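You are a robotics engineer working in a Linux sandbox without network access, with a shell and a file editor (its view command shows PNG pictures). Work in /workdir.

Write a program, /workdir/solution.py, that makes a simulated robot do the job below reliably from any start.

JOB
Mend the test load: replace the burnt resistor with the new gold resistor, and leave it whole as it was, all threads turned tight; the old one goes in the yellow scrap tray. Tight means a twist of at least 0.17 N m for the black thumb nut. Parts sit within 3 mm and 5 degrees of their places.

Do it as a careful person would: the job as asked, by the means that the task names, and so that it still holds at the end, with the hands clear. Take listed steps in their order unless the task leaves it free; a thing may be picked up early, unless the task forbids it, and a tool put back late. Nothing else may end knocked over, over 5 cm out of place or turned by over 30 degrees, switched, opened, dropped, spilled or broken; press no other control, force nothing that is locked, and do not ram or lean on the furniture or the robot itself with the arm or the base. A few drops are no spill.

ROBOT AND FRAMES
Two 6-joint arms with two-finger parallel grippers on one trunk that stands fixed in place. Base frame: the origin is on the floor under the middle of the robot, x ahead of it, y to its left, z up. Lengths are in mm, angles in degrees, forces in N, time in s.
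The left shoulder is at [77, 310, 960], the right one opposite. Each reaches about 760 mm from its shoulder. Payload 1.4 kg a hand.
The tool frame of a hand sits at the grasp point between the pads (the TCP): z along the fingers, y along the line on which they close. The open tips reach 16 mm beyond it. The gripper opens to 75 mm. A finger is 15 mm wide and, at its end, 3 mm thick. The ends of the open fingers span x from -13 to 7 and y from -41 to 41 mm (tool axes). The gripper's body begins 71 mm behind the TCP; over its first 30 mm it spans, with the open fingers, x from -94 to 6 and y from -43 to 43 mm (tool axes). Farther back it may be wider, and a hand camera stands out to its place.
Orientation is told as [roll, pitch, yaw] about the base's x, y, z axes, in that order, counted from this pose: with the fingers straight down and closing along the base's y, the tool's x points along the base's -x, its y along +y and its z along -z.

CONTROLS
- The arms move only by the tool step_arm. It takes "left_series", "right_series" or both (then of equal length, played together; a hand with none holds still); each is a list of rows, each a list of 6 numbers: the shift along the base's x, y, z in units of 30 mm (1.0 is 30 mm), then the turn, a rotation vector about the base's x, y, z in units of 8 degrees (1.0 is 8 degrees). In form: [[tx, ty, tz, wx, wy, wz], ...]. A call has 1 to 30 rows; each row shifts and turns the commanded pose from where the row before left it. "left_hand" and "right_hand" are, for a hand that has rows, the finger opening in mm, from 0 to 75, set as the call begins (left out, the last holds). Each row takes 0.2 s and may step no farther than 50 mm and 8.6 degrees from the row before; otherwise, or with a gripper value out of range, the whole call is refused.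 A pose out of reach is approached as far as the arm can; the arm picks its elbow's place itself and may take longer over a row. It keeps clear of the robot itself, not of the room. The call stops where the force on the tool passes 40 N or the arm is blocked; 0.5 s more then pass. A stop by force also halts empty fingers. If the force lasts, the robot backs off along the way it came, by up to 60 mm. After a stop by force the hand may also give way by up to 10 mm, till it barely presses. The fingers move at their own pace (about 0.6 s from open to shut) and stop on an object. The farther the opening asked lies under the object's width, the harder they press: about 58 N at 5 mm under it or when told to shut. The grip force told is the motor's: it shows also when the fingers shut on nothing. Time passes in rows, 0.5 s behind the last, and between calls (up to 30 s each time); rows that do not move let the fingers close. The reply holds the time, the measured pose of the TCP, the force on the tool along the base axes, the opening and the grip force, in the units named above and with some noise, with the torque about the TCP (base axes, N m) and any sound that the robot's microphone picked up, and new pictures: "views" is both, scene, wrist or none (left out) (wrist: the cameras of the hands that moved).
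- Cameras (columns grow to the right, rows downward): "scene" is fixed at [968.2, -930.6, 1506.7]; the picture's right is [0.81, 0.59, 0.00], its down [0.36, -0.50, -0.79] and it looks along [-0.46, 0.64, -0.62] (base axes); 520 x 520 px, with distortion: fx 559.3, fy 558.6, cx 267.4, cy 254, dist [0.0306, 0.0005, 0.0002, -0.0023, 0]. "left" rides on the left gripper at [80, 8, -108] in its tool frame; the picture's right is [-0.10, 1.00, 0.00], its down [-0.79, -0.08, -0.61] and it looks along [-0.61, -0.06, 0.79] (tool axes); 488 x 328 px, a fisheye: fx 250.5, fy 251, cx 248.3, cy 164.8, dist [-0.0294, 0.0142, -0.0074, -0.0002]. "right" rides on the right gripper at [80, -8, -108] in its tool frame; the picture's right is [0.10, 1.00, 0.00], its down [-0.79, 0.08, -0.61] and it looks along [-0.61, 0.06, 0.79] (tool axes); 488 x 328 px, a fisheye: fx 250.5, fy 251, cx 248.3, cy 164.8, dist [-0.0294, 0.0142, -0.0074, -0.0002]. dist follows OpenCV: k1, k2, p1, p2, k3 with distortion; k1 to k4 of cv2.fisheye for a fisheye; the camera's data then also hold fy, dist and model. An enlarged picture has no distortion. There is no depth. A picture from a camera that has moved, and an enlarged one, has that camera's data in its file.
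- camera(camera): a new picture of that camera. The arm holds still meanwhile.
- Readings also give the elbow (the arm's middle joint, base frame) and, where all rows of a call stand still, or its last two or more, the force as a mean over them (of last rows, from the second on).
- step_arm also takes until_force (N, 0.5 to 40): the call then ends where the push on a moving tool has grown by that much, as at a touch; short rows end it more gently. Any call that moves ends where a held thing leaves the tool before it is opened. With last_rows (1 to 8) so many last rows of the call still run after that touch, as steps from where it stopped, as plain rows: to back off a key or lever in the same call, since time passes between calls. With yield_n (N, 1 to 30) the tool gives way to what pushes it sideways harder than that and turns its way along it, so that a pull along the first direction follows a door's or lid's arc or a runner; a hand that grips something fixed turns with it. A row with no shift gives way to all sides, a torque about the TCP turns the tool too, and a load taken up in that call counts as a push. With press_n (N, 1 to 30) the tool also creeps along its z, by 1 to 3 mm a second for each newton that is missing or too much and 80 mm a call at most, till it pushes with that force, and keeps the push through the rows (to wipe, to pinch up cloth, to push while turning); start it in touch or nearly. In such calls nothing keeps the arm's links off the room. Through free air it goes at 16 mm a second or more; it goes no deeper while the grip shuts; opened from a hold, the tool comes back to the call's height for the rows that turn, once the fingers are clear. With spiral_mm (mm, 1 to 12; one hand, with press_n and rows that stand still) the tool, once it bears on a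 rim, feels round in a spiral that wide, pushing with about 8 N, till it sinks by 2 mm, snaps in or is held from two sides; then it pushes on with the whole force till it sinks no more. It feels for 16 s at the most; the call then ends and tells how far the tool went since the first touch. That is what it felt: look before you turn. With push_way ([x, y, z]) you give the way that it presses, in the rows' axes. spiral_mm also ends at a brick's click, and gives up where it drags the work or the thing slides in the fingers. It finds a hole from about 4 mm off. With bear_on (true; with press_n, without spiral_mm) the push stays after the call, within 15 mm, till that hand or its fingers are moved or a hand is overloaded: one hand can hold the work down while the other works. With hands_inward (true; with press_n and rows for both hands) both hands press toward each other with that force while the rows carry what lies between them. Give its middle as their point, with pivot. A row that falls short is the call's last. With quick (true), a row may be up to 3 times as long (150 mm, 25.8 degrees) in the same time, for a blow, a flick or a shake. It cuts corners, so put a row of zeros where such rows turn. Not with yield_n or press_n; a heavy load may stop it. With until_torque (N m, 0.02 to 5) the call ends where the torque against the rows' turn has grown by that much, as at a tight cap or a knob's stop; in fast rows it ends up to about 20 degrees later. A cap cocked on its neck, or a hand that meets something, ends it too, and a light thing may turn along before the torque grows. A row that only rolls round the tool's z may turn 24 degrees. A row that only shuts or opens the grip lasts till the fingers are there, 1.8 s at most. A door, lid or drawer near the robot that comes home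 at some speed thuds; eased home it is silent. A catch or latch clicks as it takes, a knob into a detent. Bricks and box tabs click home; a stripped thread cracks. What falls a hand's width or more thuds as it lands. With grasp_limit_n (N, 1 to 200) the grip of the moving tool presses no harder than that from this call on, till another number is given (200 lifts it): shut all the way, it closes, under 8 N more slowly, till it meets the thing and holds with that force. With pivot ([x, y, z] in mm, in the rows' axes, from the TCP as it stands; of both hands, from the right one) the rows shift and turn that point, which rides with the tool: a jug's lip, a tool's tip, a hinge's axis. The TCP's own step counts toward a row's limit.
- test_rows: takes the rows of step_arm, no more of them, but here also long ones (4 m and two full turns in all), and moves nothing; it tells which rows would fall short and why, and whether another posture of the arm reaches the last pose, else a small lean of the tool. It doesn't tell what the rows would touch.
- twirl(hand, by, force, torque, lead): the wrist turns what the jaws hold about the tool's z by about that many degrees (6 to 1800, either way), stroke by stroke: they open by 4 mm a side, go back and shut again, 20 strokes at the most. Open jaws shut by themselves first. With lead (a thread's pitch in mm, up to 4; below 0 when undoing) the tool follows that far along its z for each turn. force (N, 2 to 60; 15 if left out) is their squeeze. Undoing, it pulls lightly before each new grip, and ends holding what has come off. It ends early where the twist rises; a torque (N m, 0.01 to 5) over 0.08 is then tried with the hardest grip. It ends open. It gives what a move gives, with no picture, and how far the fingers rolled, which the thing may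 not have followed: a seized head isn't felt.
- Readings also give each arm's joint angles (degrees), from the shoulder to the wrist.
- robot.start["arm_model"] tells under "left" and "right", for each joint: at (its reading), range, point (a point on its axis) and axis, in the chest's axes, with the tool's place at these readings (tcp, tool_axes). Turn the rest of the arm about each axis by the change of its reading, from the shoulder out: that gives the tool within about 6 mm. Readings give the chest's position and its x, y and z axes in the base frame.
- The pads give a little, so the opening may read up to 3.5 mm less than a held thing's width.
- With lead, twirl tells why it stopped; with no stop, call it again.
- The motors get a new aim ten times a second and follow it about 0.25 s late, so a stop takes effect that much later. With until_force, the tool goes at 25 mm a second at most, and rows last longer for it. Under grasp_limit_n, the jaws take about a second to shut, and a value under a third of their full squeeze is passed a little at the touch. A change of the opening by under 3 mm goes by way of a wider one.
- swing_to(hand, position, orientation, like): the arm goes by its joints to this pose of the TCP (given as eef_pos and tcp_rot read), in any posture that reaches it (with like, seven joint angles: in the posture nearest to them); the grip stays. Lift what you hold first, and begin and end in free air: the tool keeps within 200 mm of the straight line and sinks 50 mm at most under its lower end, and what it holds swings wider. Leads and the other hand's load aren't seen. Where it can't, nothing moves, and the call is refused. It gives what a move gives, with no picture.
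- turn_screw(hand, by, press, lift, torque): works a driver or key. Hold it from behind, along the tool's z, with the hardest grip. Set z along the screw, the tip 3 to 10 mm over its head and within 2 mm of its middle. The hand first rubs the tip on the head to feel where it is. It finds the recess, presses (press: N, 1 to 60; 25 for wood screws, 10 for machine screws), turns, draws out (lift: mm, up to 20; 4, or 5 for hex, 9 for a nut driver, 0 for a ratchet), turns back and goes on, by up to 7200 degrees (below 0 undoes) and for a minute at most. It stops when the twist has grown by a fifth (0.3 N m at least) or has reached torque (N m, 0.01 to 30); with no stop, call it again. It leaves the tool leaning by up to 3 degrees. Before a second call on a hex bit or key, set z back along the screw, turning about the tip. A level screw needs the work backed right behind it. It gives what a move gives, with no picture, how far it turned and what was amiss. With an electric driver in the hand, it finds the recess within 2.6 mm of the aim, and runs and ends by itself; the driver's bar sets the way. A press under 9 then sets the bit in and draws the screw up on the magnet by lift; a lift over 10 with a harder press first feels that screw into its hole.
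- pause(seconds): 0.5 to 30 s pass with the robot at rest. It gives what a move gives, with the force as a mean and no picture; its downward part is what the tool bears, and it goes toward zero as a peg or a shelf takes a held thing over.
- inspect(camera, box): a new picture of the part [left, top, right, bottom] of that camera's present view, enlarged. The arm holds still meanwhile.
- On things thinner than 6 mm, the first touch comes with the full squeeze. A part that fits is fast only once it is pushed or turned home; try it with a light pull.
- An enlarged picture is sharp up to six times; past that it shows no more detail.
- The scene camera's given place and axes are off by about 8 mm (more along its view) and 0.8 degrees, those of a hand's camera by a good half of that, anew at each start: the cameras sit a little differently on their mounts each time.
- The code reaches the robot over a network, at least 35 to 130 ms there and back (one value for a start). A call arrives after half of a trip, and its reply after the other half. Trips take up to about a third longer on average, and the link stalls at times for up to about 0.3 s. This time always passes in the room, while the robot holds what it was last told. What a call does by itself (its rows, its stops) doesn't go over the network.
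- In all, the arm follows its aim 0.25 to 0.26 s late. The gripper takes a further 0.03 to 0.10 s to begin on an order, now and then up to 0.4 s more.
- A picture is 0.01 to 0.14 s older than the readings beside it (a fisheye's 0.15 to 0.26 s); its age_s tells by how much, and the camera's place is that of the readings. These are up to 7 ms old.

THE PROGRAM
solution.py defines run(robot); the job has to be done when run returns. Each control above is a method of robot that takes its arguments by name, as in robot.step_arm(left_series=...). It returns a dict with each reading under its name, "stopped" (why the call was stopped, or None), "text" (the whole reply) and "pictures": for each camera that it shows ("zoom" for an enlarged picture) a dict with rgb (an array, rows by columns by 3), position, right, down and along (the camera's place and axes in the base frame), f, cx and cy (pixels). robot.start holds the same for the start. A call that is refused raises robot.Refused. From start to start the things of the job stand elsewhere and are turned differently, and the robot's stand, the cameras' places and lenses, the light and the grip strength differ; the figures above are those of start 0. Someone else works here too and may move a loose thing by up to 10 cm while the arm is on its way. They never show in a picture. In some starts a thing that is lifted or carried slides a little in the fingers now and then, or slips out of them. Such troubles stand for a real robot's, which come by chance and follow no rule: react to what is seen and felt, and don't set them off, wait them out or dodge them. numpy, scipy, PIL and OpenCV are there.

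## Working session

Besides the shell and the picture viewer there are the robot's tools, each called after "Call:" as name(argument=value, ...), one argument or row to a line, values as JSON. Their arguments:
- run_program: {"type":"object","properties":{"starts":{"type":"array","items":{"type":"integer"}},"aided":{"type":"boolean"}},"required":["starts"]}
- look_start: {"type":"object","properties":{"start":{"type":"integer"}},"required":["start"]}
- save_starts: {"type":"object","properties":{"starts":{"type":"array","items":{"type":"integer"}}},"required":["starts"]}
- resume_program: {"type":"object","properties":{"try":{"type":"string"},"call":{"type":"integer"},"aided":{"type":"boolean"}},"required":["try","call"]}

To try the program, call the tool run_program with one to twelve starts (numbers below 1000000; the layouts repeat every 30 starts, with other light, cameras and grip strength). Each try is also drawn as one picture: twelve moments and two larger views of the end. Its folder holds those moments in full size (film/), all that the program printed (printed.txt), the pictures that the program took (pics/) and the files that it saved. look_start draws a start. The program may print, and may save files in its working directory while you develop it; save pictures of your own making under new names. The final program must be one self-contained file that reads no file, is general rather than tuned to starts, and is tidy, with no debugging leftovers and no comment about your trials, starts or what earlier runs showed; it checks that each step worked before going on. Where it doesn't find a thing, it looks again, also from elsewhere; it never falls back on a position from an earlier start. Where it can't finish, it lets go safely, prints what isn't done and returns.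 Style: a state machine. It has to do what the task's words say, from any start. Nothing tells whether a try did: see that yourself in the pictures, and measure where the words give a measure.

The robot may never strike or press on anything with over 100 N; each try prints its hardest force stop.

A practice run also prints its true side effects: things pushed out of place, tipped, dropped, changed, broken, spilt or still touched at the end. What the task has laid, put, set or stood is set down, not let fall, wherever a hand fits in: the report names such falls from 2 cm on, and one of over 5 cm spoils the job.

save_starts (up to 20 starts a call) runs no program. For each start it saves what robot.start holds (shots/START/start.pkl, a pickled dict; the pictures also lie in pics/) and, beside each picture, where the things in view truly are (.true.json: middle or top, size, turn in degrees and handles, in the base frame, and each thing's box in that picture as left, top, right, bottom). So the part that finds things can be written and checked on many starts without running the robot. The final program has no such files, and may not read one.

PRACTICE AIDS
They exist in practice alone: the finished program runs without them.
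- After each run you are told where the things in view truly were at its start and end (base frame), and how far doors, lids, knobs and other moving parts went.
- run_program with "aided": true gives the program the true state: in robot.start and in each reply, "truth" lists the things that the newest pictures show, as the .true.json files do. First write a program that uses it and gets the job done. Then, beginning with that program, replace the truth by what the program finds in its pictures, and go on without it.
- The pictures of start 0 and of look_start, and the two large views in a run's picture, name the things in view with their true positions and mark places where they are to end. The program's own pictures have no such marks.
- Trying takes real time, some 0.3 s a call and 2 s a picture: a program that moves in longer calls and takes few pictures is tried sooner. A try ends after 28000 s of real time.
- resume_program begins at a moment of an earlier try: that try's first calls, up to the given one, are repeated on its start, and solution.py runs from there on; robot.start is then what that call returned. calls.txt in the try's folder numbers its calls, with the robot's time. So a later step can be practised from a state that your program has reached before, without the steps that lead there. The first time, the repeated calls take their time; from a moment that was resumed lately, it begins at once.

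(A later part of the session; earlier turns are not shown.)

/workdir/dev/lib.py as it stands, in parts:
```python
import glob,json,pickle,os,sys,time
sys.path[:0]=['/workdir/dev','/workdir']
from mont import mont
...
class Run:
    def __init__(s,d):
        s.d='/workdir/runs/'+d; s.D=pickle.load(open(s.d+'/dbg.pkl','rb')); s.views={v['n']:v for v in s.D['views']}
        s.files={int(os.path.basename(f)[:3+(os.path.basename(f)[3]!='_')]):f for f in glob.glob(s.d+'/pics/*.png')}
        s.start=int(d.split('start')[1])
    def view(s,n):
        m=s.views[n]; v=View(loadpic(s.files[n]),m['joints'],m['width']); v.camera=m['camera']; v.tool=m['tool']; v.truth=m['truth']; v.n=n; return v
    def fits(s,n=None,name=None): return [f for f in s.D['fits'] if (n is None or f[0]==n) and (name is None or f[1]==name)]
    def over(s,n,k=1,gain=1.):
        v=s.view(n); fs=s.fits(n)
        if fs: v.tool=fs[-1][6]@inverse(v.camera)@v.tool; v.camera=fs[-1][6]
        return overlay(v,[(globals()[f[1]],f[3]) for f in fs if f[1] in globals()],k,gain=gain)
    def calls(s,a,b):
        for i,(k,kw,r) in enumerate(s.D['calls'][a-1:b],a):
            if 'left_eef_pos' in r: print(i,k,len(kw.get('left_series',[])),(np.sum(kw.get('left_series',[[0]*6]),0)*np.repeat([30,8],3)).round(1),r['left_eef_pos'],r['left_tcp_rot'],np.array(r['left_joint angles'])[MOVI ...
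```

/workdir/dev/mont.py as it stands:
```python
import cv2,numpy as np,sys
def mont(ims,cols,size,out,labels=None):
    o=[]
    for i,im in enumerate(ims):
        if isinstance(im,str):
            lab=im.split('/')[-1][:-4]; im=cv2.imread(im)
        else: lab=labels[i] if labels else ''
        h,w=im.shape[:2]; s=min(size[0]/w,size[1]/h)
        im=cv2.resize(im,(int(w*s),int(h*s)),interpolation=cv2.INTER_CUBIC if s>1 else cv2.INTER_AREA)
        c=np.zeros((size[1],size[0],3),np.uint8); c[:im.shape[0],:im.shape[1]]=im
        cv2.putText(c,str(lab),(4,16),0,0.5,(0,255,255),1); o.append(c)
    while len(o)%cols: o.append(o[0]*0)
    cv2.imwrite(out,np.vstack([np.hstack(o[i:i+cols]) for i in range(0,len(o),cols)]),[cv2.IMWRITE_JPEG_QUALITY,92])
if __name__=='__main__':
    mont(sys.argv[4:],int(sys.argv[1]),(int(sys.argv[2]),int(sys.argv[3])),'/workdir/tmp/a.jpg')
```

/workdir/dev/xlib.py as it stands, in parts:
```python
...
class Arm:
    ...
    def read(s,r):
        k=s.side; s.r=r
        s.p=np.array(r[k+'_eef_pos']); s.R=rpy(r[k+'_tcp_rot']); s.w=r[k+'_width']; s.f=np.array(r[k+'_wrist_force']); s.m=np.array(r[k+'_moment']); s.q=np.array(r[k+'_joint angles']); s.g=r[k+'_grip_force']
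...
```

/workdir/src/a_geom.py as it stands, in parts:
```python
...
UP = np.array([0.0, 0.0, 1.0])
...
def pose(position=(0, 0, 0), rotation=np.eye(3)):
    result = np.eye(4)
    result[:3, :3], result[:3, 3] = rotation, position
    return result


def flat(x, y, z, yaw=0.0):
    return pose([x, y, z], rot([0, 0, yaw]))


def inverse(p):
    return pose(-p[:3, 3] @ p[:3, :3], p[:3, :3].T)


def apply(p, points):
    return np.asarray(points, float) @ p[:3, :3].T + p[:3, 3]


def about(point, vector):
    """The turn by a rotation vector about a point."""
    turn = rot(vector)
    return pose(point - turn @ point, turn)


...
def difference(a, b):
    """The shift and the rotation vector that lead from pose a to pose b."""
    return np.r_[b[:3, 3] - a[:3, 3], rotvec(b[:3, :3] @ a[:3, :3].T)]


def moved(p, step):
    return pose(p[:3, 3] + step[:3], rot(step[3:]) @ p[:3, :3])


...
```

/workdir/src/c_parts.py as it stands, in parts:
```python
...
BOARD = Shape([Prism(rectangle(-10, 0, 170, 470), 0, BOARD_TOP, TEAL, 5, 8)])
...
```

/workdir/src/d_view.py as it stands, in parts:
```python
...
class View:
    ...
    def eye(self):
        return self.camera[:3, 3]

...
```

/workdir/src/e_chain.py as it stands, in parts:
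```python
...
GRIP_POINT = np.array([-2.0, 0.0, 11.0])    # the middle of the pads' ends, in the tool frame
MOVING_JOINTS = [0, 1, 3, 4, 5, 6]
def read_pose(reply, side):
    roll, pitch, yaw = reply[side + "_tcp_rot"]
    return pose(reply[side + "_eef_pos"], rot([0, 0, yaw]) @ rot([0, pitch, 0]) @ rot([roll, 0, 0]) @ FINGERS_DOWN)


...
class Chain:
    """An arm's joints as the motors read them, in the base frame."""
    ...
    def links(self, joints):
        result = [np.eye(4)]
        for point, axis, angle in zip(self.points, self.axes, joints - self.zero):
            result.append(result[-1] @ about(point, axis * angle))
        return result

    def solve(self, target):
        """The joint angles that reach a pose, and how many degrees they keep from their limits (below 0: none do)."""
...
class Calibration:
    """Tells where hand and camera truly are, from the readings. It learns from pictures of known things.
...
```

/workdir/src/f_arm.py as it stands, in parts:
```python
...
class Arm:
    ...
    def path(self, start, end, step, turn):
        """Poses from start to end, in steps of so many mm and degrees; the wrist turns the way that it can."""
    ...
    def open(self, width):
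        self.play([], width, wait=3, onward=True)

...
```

View /workdir/tmp/a.jpg

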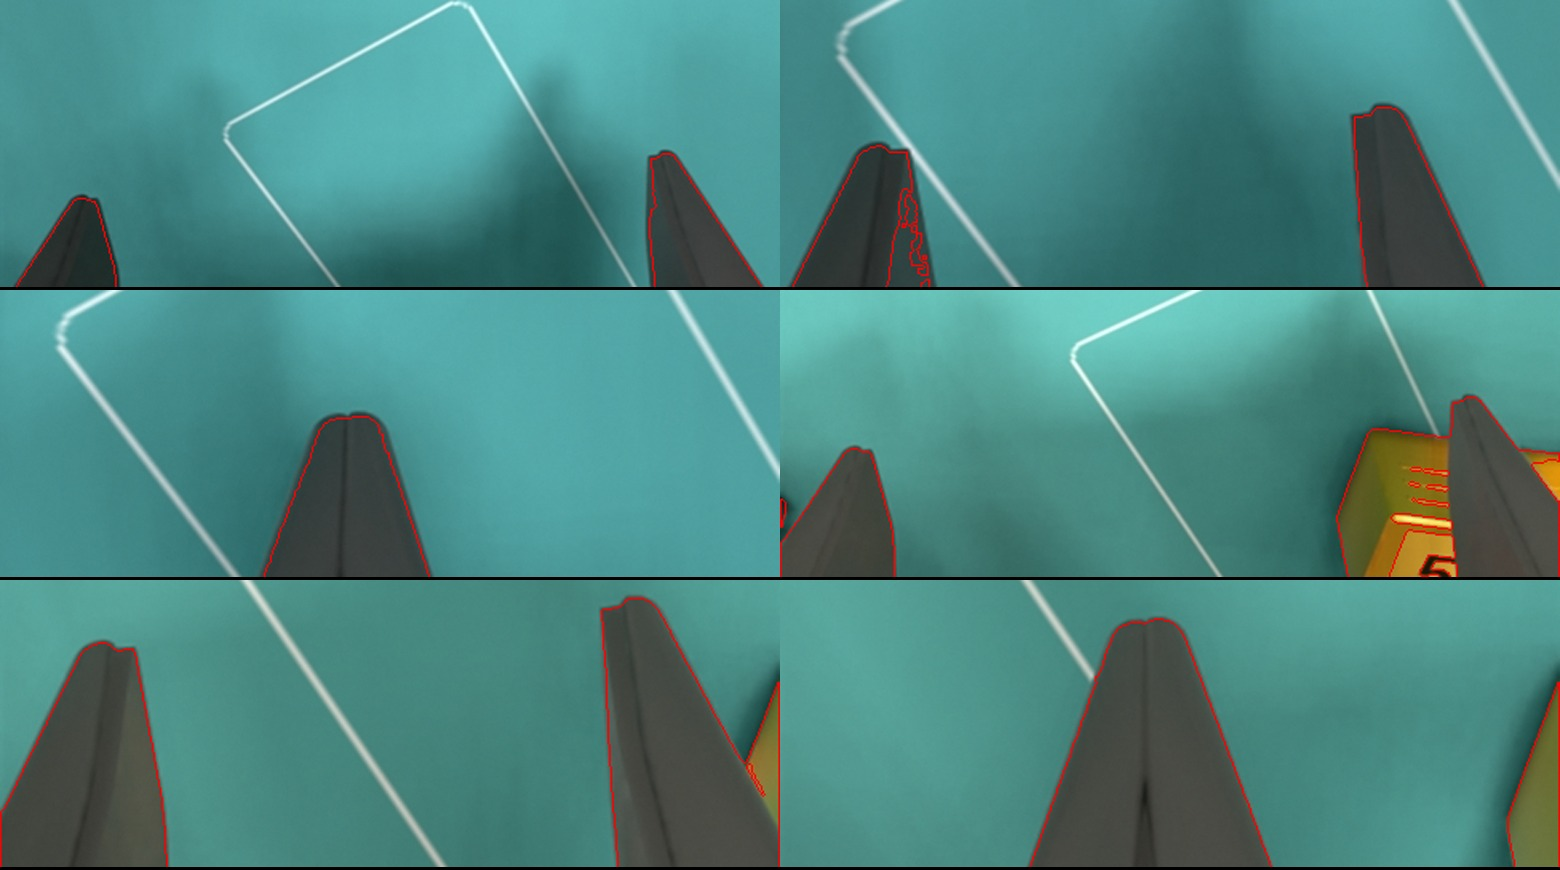

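```bash
cd /workdir; ls runs/011_start28/pics | grep png | head -24 | tr '\n' ' '; sed -n '1,32p' runs/011_start28/calls.txt | cut -c1-70; cat > dev/an11.py <<'EOF'
import sys; sys.path.insert(0,'/workdir/dev')
from lib import *
def track(d,a,b):
    R=Run(d); st=pickle.load(open(f'shots/{R.start%30}/start.pkl','rb')); ch=Chain(st,'left'); aim=read_pose(st,'left'); q0=ch.zero
    for i,(k,kw,r) in enumerate(R.D['calls'],1):
        if 'left_series' not in kw: continue
        prev=aim
        for row in kw['left_series']: prev=aim; aim=moved(aim,np.array(row)*np.repeat([30,8],3))
        if r['stopped']: aim=read_pose(r,'left'); continue
        q,m=ch.solve(aim); qr=np.array(r['left_joint angles'])[MOVING_JOINTS]
        if a<=i<=b: print(i,len(kw['left_series']),'q',q.round(0),'mv',(q-q0).round(1),'last',(q-ch.solve(prev)[0]).round(1),'err',(qr-q).round(1),difference(aim,read_pose(r,'left'))[:3].round(1))
        q0=q
np.set_printoptions(precision=1)
track('011_start28',1,28); track('011_start28',62,97)
EOF
python3 dev/an11.py
```

```text
000_left.png 000_right.png 000_scene.png 002_left.png 004_left.png 007_left.png 009_left.png 012_zoom.png 014_left.png 016_left.png 019_left.png 021_left.png 022_zoom.png 024_left.png 025_zoom.png 028_left.png 029_zoom.png 031_left.png 032_zoom.png 036_left.png 037_zoom.png 047_left.png 048_zoom.png 061_left.png 1 1.3 s step_arm
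2 1.3 s camera
3 3.0 s step_arm
4 3.0 s camera
5 5.5 s step_arm
6 5.6 s camera
7 8.5 s step_arm
8 8.6 s camera
9 10.9 s step_arm
10 11.0 s inspect
11 12.3 s step_arm
12 12.4 s camera
13 14.3 s step_arm
14 14.3 s camera
15 17.9 s step_arm
16 18.0 s camera
17 18.9 s step_arm
18 19.0 s camera
19 19.2 s inspect
20 22.4 s step_arm
21 22.4 s camera
22 22.7 s inspect
23 26.0 s step_arm
24 26.0 s camera
25 26.3 s inspect
26 27.5 s step_arm
27 27.5 s camera
28 27.8 s inspect
29 32.0 s step_arm
30 35.0 s step_arm
31 35.1 s camera
32 35.4 s inspect
1 1 q [27. 12. 79. 83. 93. 27.] mv [-0.6  1.3 -2.3 -4.2  2.5 -0.5] last [-0.6  1.3 -2.3 -4.2  2.5 -0.5] err [ 0.  -0.2  0.1  0.1 -0.2  0.1] [-1.1 -0.1  0.7]
3 5 q [28. 42. 46. 83. 92. 19.] mv [  0.6  30.  -33.6  -0.2  -0.9  -7.6] last [  0.1   7.4 -10.1   2.   -0.3  -1.6] err [-0.1 -0.1  0.  -0.3  0.3  0.4] [1.6 0.8 0.9]
5 9 q [ 26.  33.  71.  64.  79. -41.] mv [ -1.3  -9.3  25.  -18.5 -12.8 -60.7] last [-0.4 -0.2  1.4 -0.6 -1.8 -7. ] err [ 0.   0.1 -0.1  0.2  0.2  0.3] [-0.1  0.7 -0.2]
7 11 q [ 37.  31.  74.  56. 102.  37.] mv [11.  -2.   3.1 -8.  22.6 78.7] last [ 1.2  0.8 -1.4  1.5  2.5  7.2] err [-0.1 -0.1  0.  -0.  -0.4 -0.2] [ 0.1 -0.2  0.8]
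9 8 q [14. 28. 95. 50. 90.  0.] mv [-23.6  -3.2  21.2  -6.1 -11.9 -36.9] last [ 0.   1.6  3.5 -5.1  0.   0. ] err [ 0.1 -0.1 -0.2  0.2  0.5  0.4] [1.1 0.6 1.8]
11 3 q [14. 24. 83. 65. 90.  0.] mv [ -0.1  -3.3 -11.5  14.8  -0.   -0.1] last [-0.  -0.7 -4.4  5.1 -0.  -0. ] err [ 0.   0.   0.3 -0.3  0.5  0.5] [-0.1  1.5 -1.7]
13 4 q [24. 27. 85. 46. 88.  0.] mv [ 10.8   2.2   1.6 -18.8  -1.2   0.1] last [ 2.3  1.   0.1 -4.9 -0.4 -0.3] err [-0.  -0.  -0.1  0.5  0.3  0.1] [-0.7  1.8  0.6]
15 13 q [ 28.  38.  70.  70. 110.  93.] mv [  3.2  11.7 -15.4  23.7  21.5  92.9] last [ 0.   1.6 -2.4  3.3  0.2  7.4] err [-0.   0.1 -0.2  0.1 -0.3 -0.4] [ 0.2 -1.   0.3]
17 1 q [ 27.  39.  73.  66. 110.  94.] mv [-0.3  0.4  3.9 -3.7 -0.2  0.3] last [-0.3  0.4  3.9 -3.7 -0.2  0.3] err [-0.1 -0.1 -0.2  0.3 -0.1 -0.2] [-0.2  0.1  1.7]
20 13 q [24. 28. 92. 38. 89.  1.] mv [ -3.1 -10.5  18.1 -28.2 -20.9 -92.6] last [-0.4 -0.   0.  -0.1 -2.5 -6.8] err [ 0.1  0.2 -0.2  0.2  0.1  0.1] [-0.5  0.4 -1.1]
23 13 q [ 21.  40.  71.  69.  69. -93.] mv [ -2.8  11.6 -20.2  30.6 -19.4 -93.8] last [ 0.   1.5 -2.6  3.6  0.1 -7.4] err [ 0.  -0.4  0.3 -0.2  0.   0.4] [0.4 0.4 1.7]
26 3 q [ 22.  39.  75.  66.  70. -93.] mv [ 0.4 -0.3  3.4 -3.   0.3  0.1] last [ 0.1 -0.1  1.1 -1.   0.1  0. ] err [-0.1 -0.1 -0.2  0.4 -0.2  0.3] [0.4 0.8 1.6]
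62 5 q [ 27.  36.  73.  68. 110.  93.] mv [-0.  -0.9 -4.1  4.9 -0.  -0.1] last [-0.  -0.1 -0.9  1.  -0.  -0. ] err [-0.1  0.   0.5 -0.5 -0.4 -0.5] [-0.7 -0.3 -2.6]
64 12 q [24. 26. 88. 43. 89.  2.] mv [ -2.6 -10.5  15.1 -24.5 -21.  -91.3] last [-0.4 -0.  -0.1  0.1 -2.7 -7.3] err [-0.1  0.1  0.2 -0.1  0.   0.1] [ 0.1  1.5 -1.5]
66 3 q [ 16.  11. 110.  38.  89.   0.] mv [ -7.9 -15.3  21.4  -5.8  -0.1  -1.1] last [-3.  -4.8  6.3 -1.4 -0.2 -0.7] err [-0.2 -0.   0.1  0.1  0.2 -0.1] [-0.2  2.  -0.7]
68 3 q [ 16.  17. 119.  22.  89.   1.] mv [  0.2   6.5   9.3 -15.8  -0.    0.4] last [ 0.1  2.6  2.7 -5.3 -0.   0.1] err [-0.2 -0.1 -0.3  0.6  0.2 -0.3] [0.3 2.5 1.7]
71 2 q [ 16.  17. 119.  21.  89.   1.] mv [ 0.   0.2  0.2 -0.4  0.   0. ] last [ 0.   0.1  0.1 -0.2  0.   0. ] err [-0.1 -0.1 -0.2  0.6  0.2 -0.3] [-0.3  2.   0.9]
72 2 q [ 16.  18. 119.  21.  89.   1.] mv [ 0.   0.2  0.2 -0.4  0.   0. ] last [ 0.   0.1  0.1 -0.2  0.   0. ] err [-0.2 -0.  -0.2  0.6  0.1 -0.3] [0.2 2.5 0.9]
73 2 q [ 16.  18. 120.  20.  89.   1.] mv [ 0.   0.2  0.2 -0.4  0.   0. ] last [ 0.   0.1  0.1 -0.2  0.   0. ] err [-0.2  0.  -0.4  0.5  0.1 -0.3] [0.8 2.  0.8]
74 2 q [ 17.  18. 120.  20.  89.   1.] mv [ 0.   0.2  0.2 -0.4  0.   0. ] last [ 0.   0.1  0.1 -0.2  0.   0. ] err [-0.1 -0.  -0.3  0.6  0.2 -0.3] [0.1 2.  1. ]
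75 2 q [ 17.  18. 120.  19.  89.   1.] mv [ 0.   0.3  0.2 -0.4  0.   0. ] last [ 0.   0.1  0.1 -0.2  0.   0. ] err [-0.2  0.  -0.2  0.5  0.2 -0.3] [0.  1.8 0.6]
76 2 q [ 17.  19. 120.  19.  89.   1.] mv [ 0.   0.3  0.2 -0.4  0.   0. ] last [ 0.   0.1  0.1 -0.2  0.   0. ] err [-0.2 -0.1 -0.4  0.8  0.1 -0.3] [0.2 2.4 1.7]
77 3 q [ 17.  19. 120.  19.  89.   1.] mv [0. 0. 0. 0. 0. 0.] last [0. 0. 0. 0. 0. 0.] err [-0.  -0.3 -0.1  0.7 -1.2  0.4] [-1.8 -2.7  1.9]
79 3 q [ 16.  10. 108.  39.  90.   0.] mv [ -0.3  -8.3 -11.8  20.    1.3  -0.6] last [-0.1 -2.  -4.7  6.7  0.4 -0.2] err [-0.2  0.   0.5 -0.5 -0.4 -0.2] [-0.2  0.8 -2.2]
80 7 q [40. 46. 54. 58. 90.  2.] mv [ 23.5  35.2 -54.5  19.1  -0.3   2. ] last [  2.4   7.6 -13.2   5.6  -0.4  -0.6] err [-0.2  0.  -0.3  0.   0.3 -0.1] [2.2 1.6 1.2]
82 11 q [ 42.  65.  20.  89. 109.  84.] mv [  2.4  19.4 -33.5  30.6  19.6  81.6] last [  0.1   5.7 -11.    7.7   0.6   7.7] err [-0.  -1.   2.3 -6.8 -0.1 -0.5] [ 17.5 -15.1   1.5]
84 1 q [ 42.  66.  21.  92. 110.  84.] mv [-0.2  1.4  1.1  3.   0.4  0.6] last [-0.2  1.4  1.1  3.   0.4  0.6] err [-0.2 -3.4  7.  -7.9 -0.4 -0.4] [ 11.5 -10.   -1. ]
87 11 q [41. 42. 68. 48. 94.  3.] mv [ -1.  -24.6  46.7 -44.  -15.6 -81.7] last [-0.3 -0.6  1.1 -1.2 -2.6 -7.2] err [-0.   0.1  0.1  0.1  0.1  0.2] [-0.4  1.5 -2. ]
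90 12 q [ 37.  62.  31.  82.  69. 280.] mv [ -3.9  19.8 -36.9  34.7 -24.4 277.3] last [ -0.1   1.   -1.4   3.1  -0.5 352.8] err [   0.     4.9  -11.2   -0.8    0.2 -356.6] [ 17.6 -12.4   6.1]
93 6 q [ 37.  73.  12.  97.  70. 277.] mv [  0.2  11.8 -19.4  14.5   0.5  -2.9] last [ 0.   0.4  0.1  0.7  0.1 -0.5] err [   0.    -7.6   13.7  -15.2   -0.6 -358.1] [ 20.8 -18.    6. ]
94 2 q [ 37.  70.  19.  95.  70. 278.] mv [-0.2 -3.4  7.5 -1.9  0.4  1.3] last [-0.1 -3.   6.3 -2.2  0.2  0.6] err [   0.1   -5.6    9.4  -12.3   -0.9 -359.3] [ 14.3 -15.2   4.2]
95 1 q [ 37.  71.  17.  96.  71. 280.] mv [-0.1  1.2 -2.4  0.7  0.2  1.2] last [-0.1  1.2 -2.4  0.7  0.2  1.2] err [   0.1   -6.4   11.   -13.5   -0.8 -359.1] [ 11.3 -12.7   2.3]
96 1 q [ 37.  73.  13.  98.  71. 280.] mv [ 0.1  1.8 -3.8  2.   0.2 -0. ] last [ 0.1  1.8 -3.8  2.   0.2 -0. ] err [   0.1   -7.8   14.1  -15.7   -0.9 -358.6] [  9.9 -12.3   0.6]
```

```bash
cd /workdir; python3 - <<'EOF'
s=open('dev/lib.py').read()
s=s.replace('''s.files={int(os.path.basename(f)[:3+(os.path.basename(f)[3]!='_')]):f for f in glob.glob(s.d+'/pics/*.png')}''','''num=lambda f:int(os.path.basename(f).split('_')[0])
        fs=sorted([f for f in glob.glob(s.d+'/pics/*.png') if num(f)>0],key=num); s.files=dict(zip(sorted(s.views)[::-1],fs[::-1]))''')
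open('dev/lib.py','w').write(s)
EOF
cat > dev/an12.py <<'EOF'
import sys; sys.path.insert(0,'/workdir/dev')
from lib import *
np.set_printoptions(precision=1)
for d,last in [('011_start28',81),('011_start4',160),('011_start14',160)]:
    R=Run(d); st=pickle.load(open(f'shots/{R.start}/start.pkl','rb')); cal=Calibration(st,'left'); ch=cal.chain
    S=[]
    for n,name,g,p,sup,cnt,cam in R.fits(name='COVER'):
        if 4<n<=last and sup>.75 and cnt>150:
            v=R.view(n); S.append((n,v.joints,v.reading@inverse(cal.nominal_mount),inverse(cam)@p))
    m=R.views[max(R.views)]; org=m['origin']; tip=m['numbers'][12:15]
    def tau(q):
        L=np.array(ch.links(q)); ax=np.einsum("nij,nj->ni",L[:-1,:3,:3],ch.axes); pt=np.einsum("nij,nj->ni",L[:-1,:3,:3],ch.points)+L[:-1,:3,3]
        com=apply(L[-1]@ch.tool,[-25,0,-110]); return np.einsum('ni,ni->n',np.cross(com-pt,-UP),ax)
    TA=[tau(s[1]) for s in S]
    print(d,len(S))
    for mode in ['base','flange','flange+sag','flange+sag+play','flange+links','flange+sag+links']:
        def res(x):
            o=[]; B=org@pose(x[6:9])@about(ch.points[0],x[9:12]); M=pose(x[18:21]*('flange' in mode))@about(GRIP_POINT,x[15:18])@pose(tip)@cal.nominal_mount
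            for (n,q,T,seen),t in zip(S,TA):
                dq=x[:6]+x[21:27]*t/np.array([1,400,300,100,50,50])*('sag' in mode)+x[27:33]*np.tanh(t/5)*('play' in mode)
                L=np.eye(4)
                for j in range(6):
                    L=L@about(ch.points[j],ch.axes[j]*(q[j]+dq[j]-ch.zero[j]))
                    if 'links' in mode and j<5: L=L@pose(x[33+3*j:36+3*j])
                e=difference(flat(0,0,52),B@L@inverse(ch.links(q)[-1])@T@M@seen); o.append(e*[1,1,1,3,3,3])
            return np.array(o)
        sig=np.r_[[3]*6,[25]*3,[2.5]*3,[1]*3,[.5]*3,[3]*3,[1]*6,[.5]*6,[1.5]*15]
        r=least_squares(lambda x:np.r_[res(x).ravel()/.7,x/sig],np.zeros(48),loss='soft_l1',max_nfev=8); e=res(r.x); x=r.x
        print(' ',mode,'rms',(e**2).mean(0)**.5,'max',abs(e[:,:3]).max().round(1),'dq',x[:6],'fl',x[18:21],'sag',x[22:27] if 'sag' in mode else '','play',x[28:33] if 'play' in mode else '')
EOF
python3 dev/an12.py
```

```text
011_start28 14
  base rms [3.  1.9 0.6 0.3 1.  1.4] max 5.5 dq [-0.4  2.  -4.4  4.3 -0.5 -3. ] fl [0. 0. 0.] sag  play 
  flange rms [2.7 1.2 0.6 0.7 1.7 1.4] max 6.2 dq [-0.3  1.9 -3.9  3.5 -0.5 -0.7] fl [ 1.3  2.3 -2.2] sag  play 
  flange+sag rms [2.1 1.  0.7 0.8 1.6 1.4] max 5.1 dq [-0.4  3.2 -2.9  2.5 -0.5 -0.7] fl [ 1.8  2.  -2.7] sag [-1.2  0.8  0.4  0.1  0.2] play 
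  flange+sag+play rms [3.8 1.5 0.8 0.9 2.1 1.2] max 8.9 dq [-0.3  0.8 -1.9  3.3 -0.6 -0.7] fl [ 0.2  1.6 -1.1] sag [ 0.1 -1.   0.8  0.   0.1] play [ 0.5 -1.5  0.5  0.1  0.7]
  flange+links rms [2.5 1.2 0.8 0.4 0.9 1.3] max 5.7 dq [-0.5  1.2 -1.6  2.5 -0.6 -0.9] fl [ 1.1  2.1 -1.2] sag  play 
  flange+sag+links rms [2.8 1.1 0.7 0.3 1.  1.3] max 6.8 dq [-0.4  1.1 -1.6  2.4 -0.6 -0.9] fl [ 1.   1.9 -1.2] sag [-0.1 -0.1  0.9  0.   0.1] play 
011_start4 25
  base rms [3.  2.3 0.6 0.6 0.5 1.3] max 8.4 dq [-0.6  0.5  0.4 -1.4 -1.4 -0.2] fl [0. 0. 0.] sag  play 
  flange rms [3.1 2.2 0.6 0.6 0.5 1.3] max 9.4 dq [-0.5  0.7 -0.  -1.2 -1.3 -0.6] fl [1.5 0.2 0.1] sag  play 
  flange+sag rms [3.6 2.3 0.6 0.7 0.7 1.3] max 9.1 dq [-0.7  0.1 -0.1 -1.2 -1.  -0.4] fl [ 1.  -0.2 -0. ] sag [ 0.3  0.3  0.6  0.1 -0. ] play 
  flange+sag+play rms [1.6 2.3 0.7 0.6 0.9 1.2] max 9.8 dq [-0.4  1.  -1.2 -0.6 -1.  -0.4] fl [ 1.4 -0.5  0.8] sag [-0.   0.3 -0.4 -0.2 -0.1] play [ 0.2 -0.3  0.4 -0.1 -0.6]
  flange+links rms [3.4 2.3 0.6 0.7 0.5 1.3] max 9.1 dq [-0.6  0.3 -0.1 -1.1 -1.1 -0.4] fl [ 1.  -0.2 -0.1] sag  play 
  flange+sag+links rms [3.3 2.2 0.6 0.7 0.6 1.4] max 9.0 dq [-0.6  0.1 -0.2 -1.1 -1.  -0.4] fl [ 0.9 -0.2 -0.1] sag [ 0.3  0.1  0.5  0.1 -0. ] play 
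011_start14 25
  base rms [2.7 1.6 1.2 0.8 0.6 1.2] max 7.0 dq [-0.7  1.5 -2.3  2.6 -2.7 -0.3] fl [0. 0. 0.] sag  play 
  flange rms [2.8 1.5 1.2 0.8 0.6 1.2] max 7.4 dq [-0.7  1.5 -2.2  2.6 -2.7 -0.7] fl [ 0.3 -0.4 -0.2] sag  play 
  flange+sag rms [2.9 1.5 1.4 1.2 0.7 1.3] max 7.6 dq [-0.8  1.1 -3.   2.6 -2.3 -0.7] fl [-0.  -0.5 -0.5] sag [0.7 0.7 0.8 0.  0.1] play 
  flange+sag+play rms [2.4 1.6 1.3 0.9 0.8 1.2] max 6.4 dq [-0.7  1.  -2.4  2.4 -2.3 -0.8] fl [-0.1 -0.2 -0.2] sag [ 0.4  1.2 -0.3  0.1  0.1] play [ 0.3 -1.1  0.4  0.2  0.5]
  flange+links rms [3.3 1.8 1.1 0.9 0.6 1.2] max 8.5 dq [-0.9  1.1 -1.7  2.2 -2.6 -0.7] fl [-0.3 -0.2 -0.4] sag  play 
  flange+sag+links rms [2.5 1.5 1.1 0.8 0.7 1.2] max 6.4 dq [-0.7  0.6 -2.6  2.4 -2.4 -0.7] fl [-0.1 -0.4 -0.4] sag [0.7 0.9 0.7 0.1 0.1] play 
```

```bash
cd /workdir; python3 - <<'EOF'
s=open('dev/an12.py').read()
s=s.replace('''        r=least_squares(lambda x:np.r_[res(x).ravel()/.7,x/sig],np.zeros(48),loss='soft_l1',max_nfev=8); e=res(r.x); x=r.x
''','''        x=np.zeros(48)
        for it in range(5):
            e=res(x).ravel(); Jm=np.stack([res(x+.05*u).ravel()-e for u in np.eye(48)],1)/.05; w=1/.49/np.sqrt(1+(e/1.5)**2)
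            x=x-np.linalg.solve(Jm.T@(Jm*w[:,None])+np.diag(1/sig**2),Jm.T@(w*e)+x/sig**2)
        e=res(x)
''')
open('dev/an12.py','w').write(s)
EOF
python3 dev/an12.py
```

```text
011_start28 14
  base rms [2.1 1.9 0.5 0.3 0.9 1.3] max 5.7 dq [-1.5  0.5 -2.1  3.5 -0.7 -3.2] fl [0. 0. 0.] sag  play 
  flange rms [0.6 0.9 0.5 0.3 0.6 1.3] max 1.6 dq [-1.   1.4  1.2  0.6 -0.2 -1.5] fl [ 3.1  1.8 -0.8] sag  play 
  flange+sag rms [0.6 0.9 0.5 0.3 0.6 1.3] max 1.5 dq [-1.1  1.7  0.4  0.7 -0.1 -1.6] fl [ 3.1  1.6 -0.5] sag [-0.2  0.5  0.2  0.1  0.4] play 
  flange+sag+play rms [0.6 0.8 0.5 0.3 0.6 1.2] max 1.4 dq [-1.1  1.5  0.1  0.8 -0.1 -1.6] fl [ 2.7  1.6 -1.3] sag [-0.1  0.7  0.8  0.   0.4] play [ 0.   0.  -0.2  0.1  0.9]
  flange+links rms [0.6 0.9 0.4 0.3 0.6 1.3] max 1.5 dq [-1.   1.5  0.9  0.8 -0.1 -1.4] fl [ 2.7  1.8 -1.4] sag  play 
  flange+sag+links rms [0.5 0.9 0.4 0.3 0.6 1.3] max 1.4 dq [-1.   2.   0.3  0.8 -0.1 -1.5] fl [ 2.7  1.7 -1.1] sag [-0.3  0.3  0.2  0.1  0.4] play 
011_start4 25
  base rms [1.1 2.  0.5 0.4 0.5 1.1] max 8.3 dq [ 0.9  0.   1.2 -1.4 -1.6  0.8] fl [0. 0. 0.] sag  play 
  flange rms [0.9 2.1 0.4 0.4 0.5 1.1] max 9.1 dq [ 1.   0.4  1.4 -1.8 -1.5  1.7] fl [2.1 0.9 3. ] sag  play 
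  flange+sag rms [0.9 2.1 0.4 0.4 0.5 1.1] max 9.2 dq [ 0.9  0.9  0.9 -1.8 -1.5  1.6] fl [2.1 0.9 3. ] sag [-0.2  0.4 -0.1 -0.3 -0.4] play 
  flange+sag+play rms [0.9 2.1 0.4 0.4 0.5 1.1] max 9.3 dq [ 0.9  0.8  0.8 -1.8 -1.5  1.6] fl [2.1 0.9 2.8] sag [-0.2  0.4 -0.1 -0.2 -0.3] play [ 0.   0.   0.  -0.1 -0.8]
  flange+links rms [0.9 2.  0.4 0.4 0.5 1.1] max 9.1 dq [ 1.   0.6  1.1 -1.5 -1.5  1.7] fl [1.7 0.9 1.9] sag  play 
  flange+sag+links rms [0.9 2.1 0.4 0.4 0.5 1.1] max 9.1 dq [ 1.   0.9  1.  -1.6 -1.6  1.7] fl [1.6 1.  1.7] sag [-0.2  0.2 -0.3 -0.3 -0.4] play 
011_start14 25
  base rms [1.2 1.1 0.6 0.6 0.7 1.1] max 4.0 dq [ 0.8  0.4  0.   1.8 -3.1  0.9] fl [0. 0. 0.] sag  play 
  flange rms [0.9 1.  0.6 0.5 0.7 1.1] max 3.7 dq [ 1.   0.5  1.   0.9 -3.   1.9] fl [ 1.1  0.9 -0.2] sag  play 
  flange+sag rms [0.8 1.  0.6 0.5 0.7 1.1] max 3.9 dq [ 1.   0.2  0.3  0.9 -2.7  1.8] fl [ 1.   0.8 -0.1] sag [0.4 0.8 0.1 0.1 0.4] play 
  flange+sag+play rms [0.8 1.  0.6 0.6 0.7 1.1] max 3.7 dq [ 1.   0.1  0.4  0.9 -2.8  1.8] fl [ 0.8  0.7 -0.7] sag [0.4 0.7 0.6 0.1 0.2] play [ 0.   0.  -0.1 -0.1  0.5]
  flange+links rms [0.8 1.  0.5 0.5 0.7 1.1] max 4.0 dq [ 1.1  0.6  1.1  0.9 -3.   2. ] fl [ 0.9  1.  -0.2] sag  play 
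  flange+sag+links rms [0.8 1.  0.5 0.5 0.6 1.1] max 4.1 dq [ 1.1 -0.3  0.8  0.9 -2.8  2. ] fl [ 0.8  1.  -0.4] sag [ 0.8  0.6 -0.1  0.1  0.4] play 
```

```bash
cd /workdir; sed -i "s/for mode in \[.*\]:/for mode in ['flange']:/; s/^        print(' ',mode.*/        print([(s[0],k.round(1).tolist()) for s,k in zip(S,e) if abs(k[:3]).max()>2])/" dev/an12.py; python3 dev/an12.py; python3 - <<'EOF'
import sys; sys.path.insert(0,'/workdir/dev')
from lib import *
R=Run('011_start4'); print(sorted(R.views)[38:])
ns=[8,18,20,26,27,87,93,94,139]
mont([R.over(n,2,1.4) for n in ns],3,(520,350),'tmp/a.jpg',ns)
EOF
```

```text
011_start28 14
[]
011_start4 25
[(8, [-0.1, 9.1, -0.6, -0.3, -0.0, -0.0]), (14, [1.2, -2.6, 0.1, 0.1, -1.5, 0.2]), (29, [-0.5, -2.7, 0.1, 0.4, -0.2, -0.4])]
011_start14 25
[(12, [-0.0, -2.4, -0.6, -0.3, -0.5, -0.2]), (104, [1.5, -3.7, -0.7, -1.7, -0.6, -3.0])]
[94, 99, 100, 103, 104, 111, 112, 121, 122, 129, 130, 139, 141, 143, 145, 146, 154, 157, 161, 162, 165, 166, 168, 169, 171, 172, 174, 176, 187, 188, 190, 191, 193, 194, 196, 197, 199, 204, 205, 208, 209, 211, 212, 214, 215, 217, 218, 220, 222, 231, 233, 235, 236, 238, 239, 241, 242, 244, 245, 247, 248, 250, 251, 253, 256, 257, 259, 260, 262, 263]
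```

View /workdir/tmp/a.jpg

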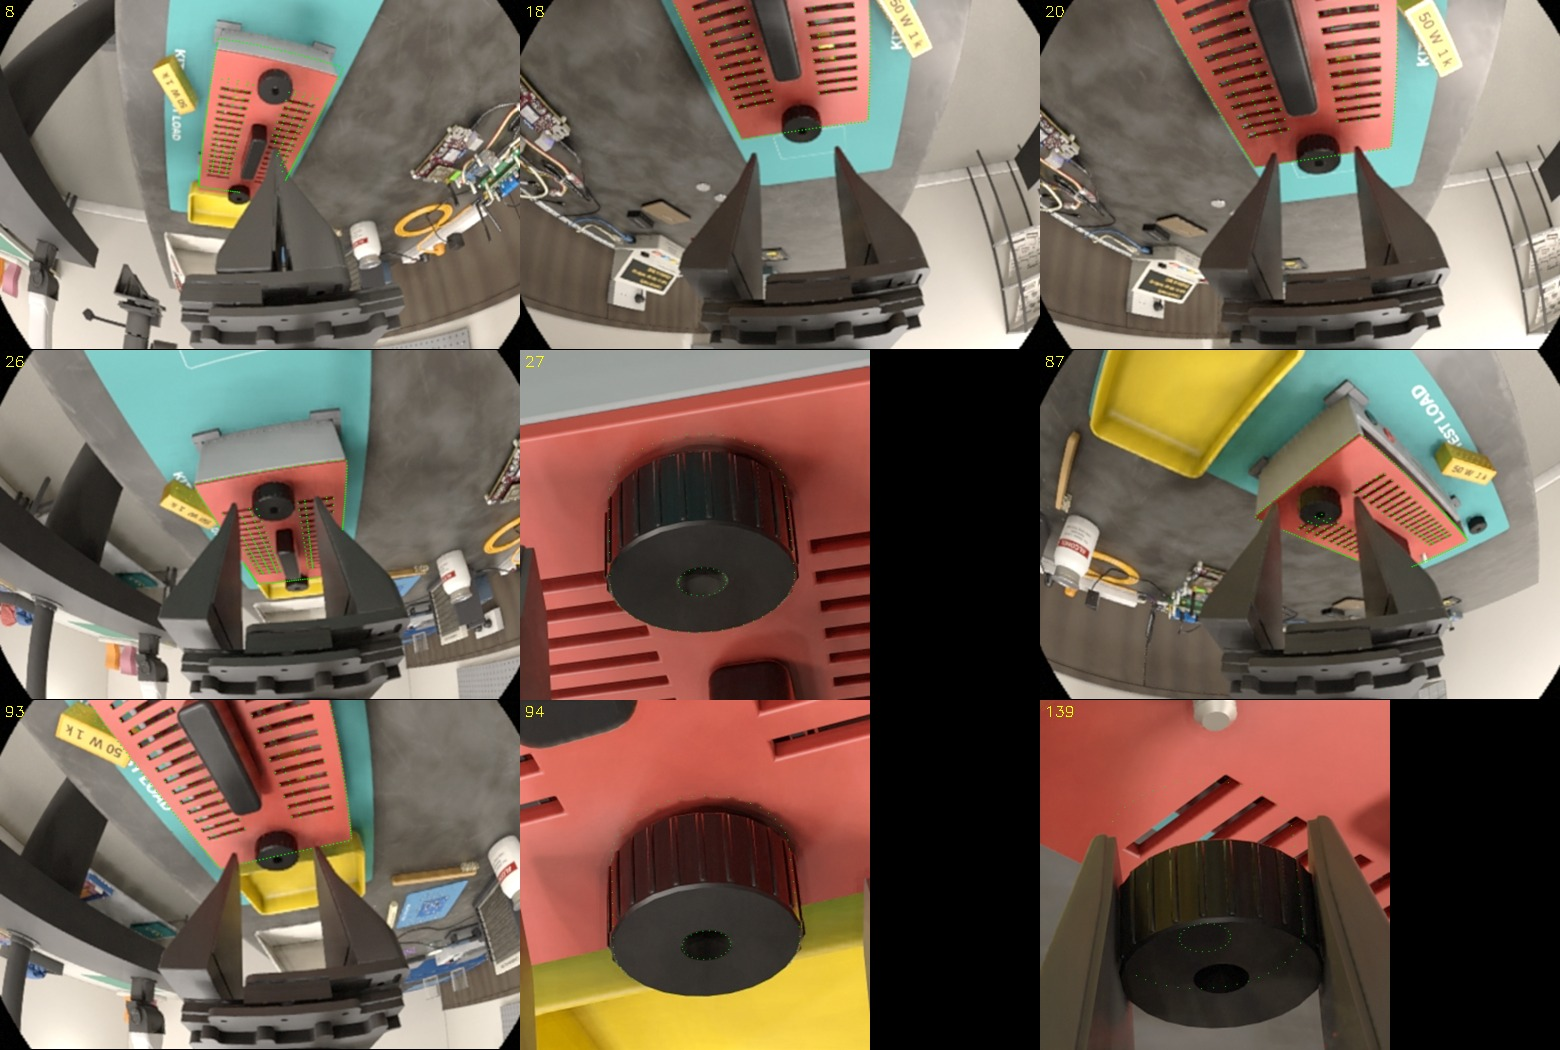

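```bash
cd /workdir; python3 - <<'EOF'
import sys; sys.path.insert(0,'/workdir/dev')
from lib import *
R=Run('011_start4')
ns=[162,169,172,188,194,197,204,205,209,215,236,239]
mont([R.view(n).image[:,:,::-1].astype(np.uint8) for n in ns],4,(440,440),'tmp/a.jpg',ns)
EOF
```

```text
(no output)
```

View /workdir/tmp/a.jpg

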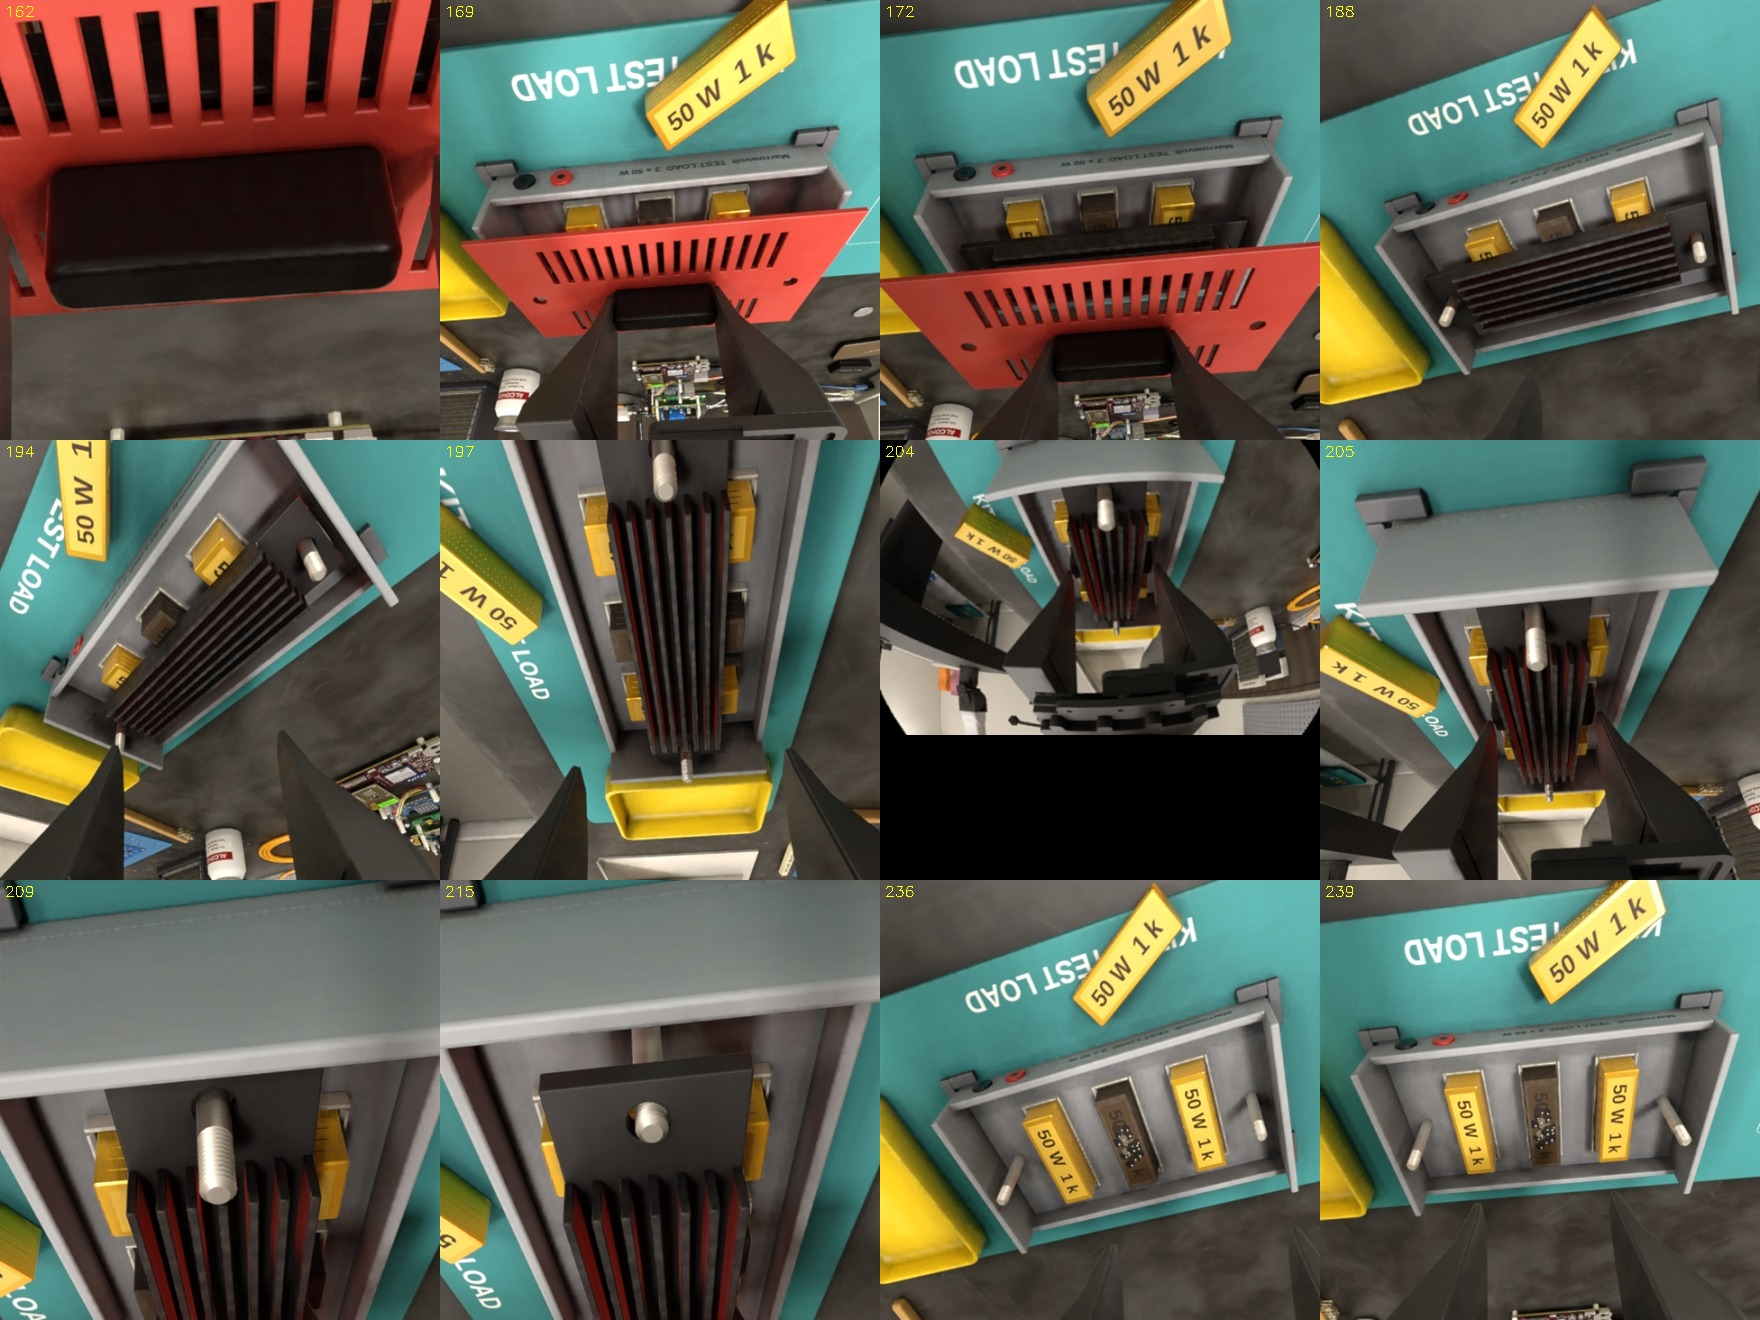

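```bash
cd /workdir; python3 - <<'EOF'
import sys; sys.path.insert(0,'/workdir/dev')
from lib import *
R=Run('011_start4'); Q=Run('011_start14'); print(sorted(Q.views)[-34:])
ns=[251,253,257,260,218,233]
q=sorted(Q.views)
ims=[R.view(n).image[:,:,::-1].astype(np.uint8) for n in ns]+[Q.view(n).image[:,:,::-1].astype(np.uint8) for n in (q[-1],q[-20],q[-21])]
mont(ims,3,(520,488),'tmp/a.jpg',ns+[0,0,0])
EOF
```

```text
[195, 199, 200, 203, 204, 206, 207, 209, 210, 212, 213, 215, 217, 226, 228, 230, 231, 233, 234, 236, 237, 239, 240, 242, 243, 245, 246, 248, 251, 252, 254, 255, 257, 258]
```

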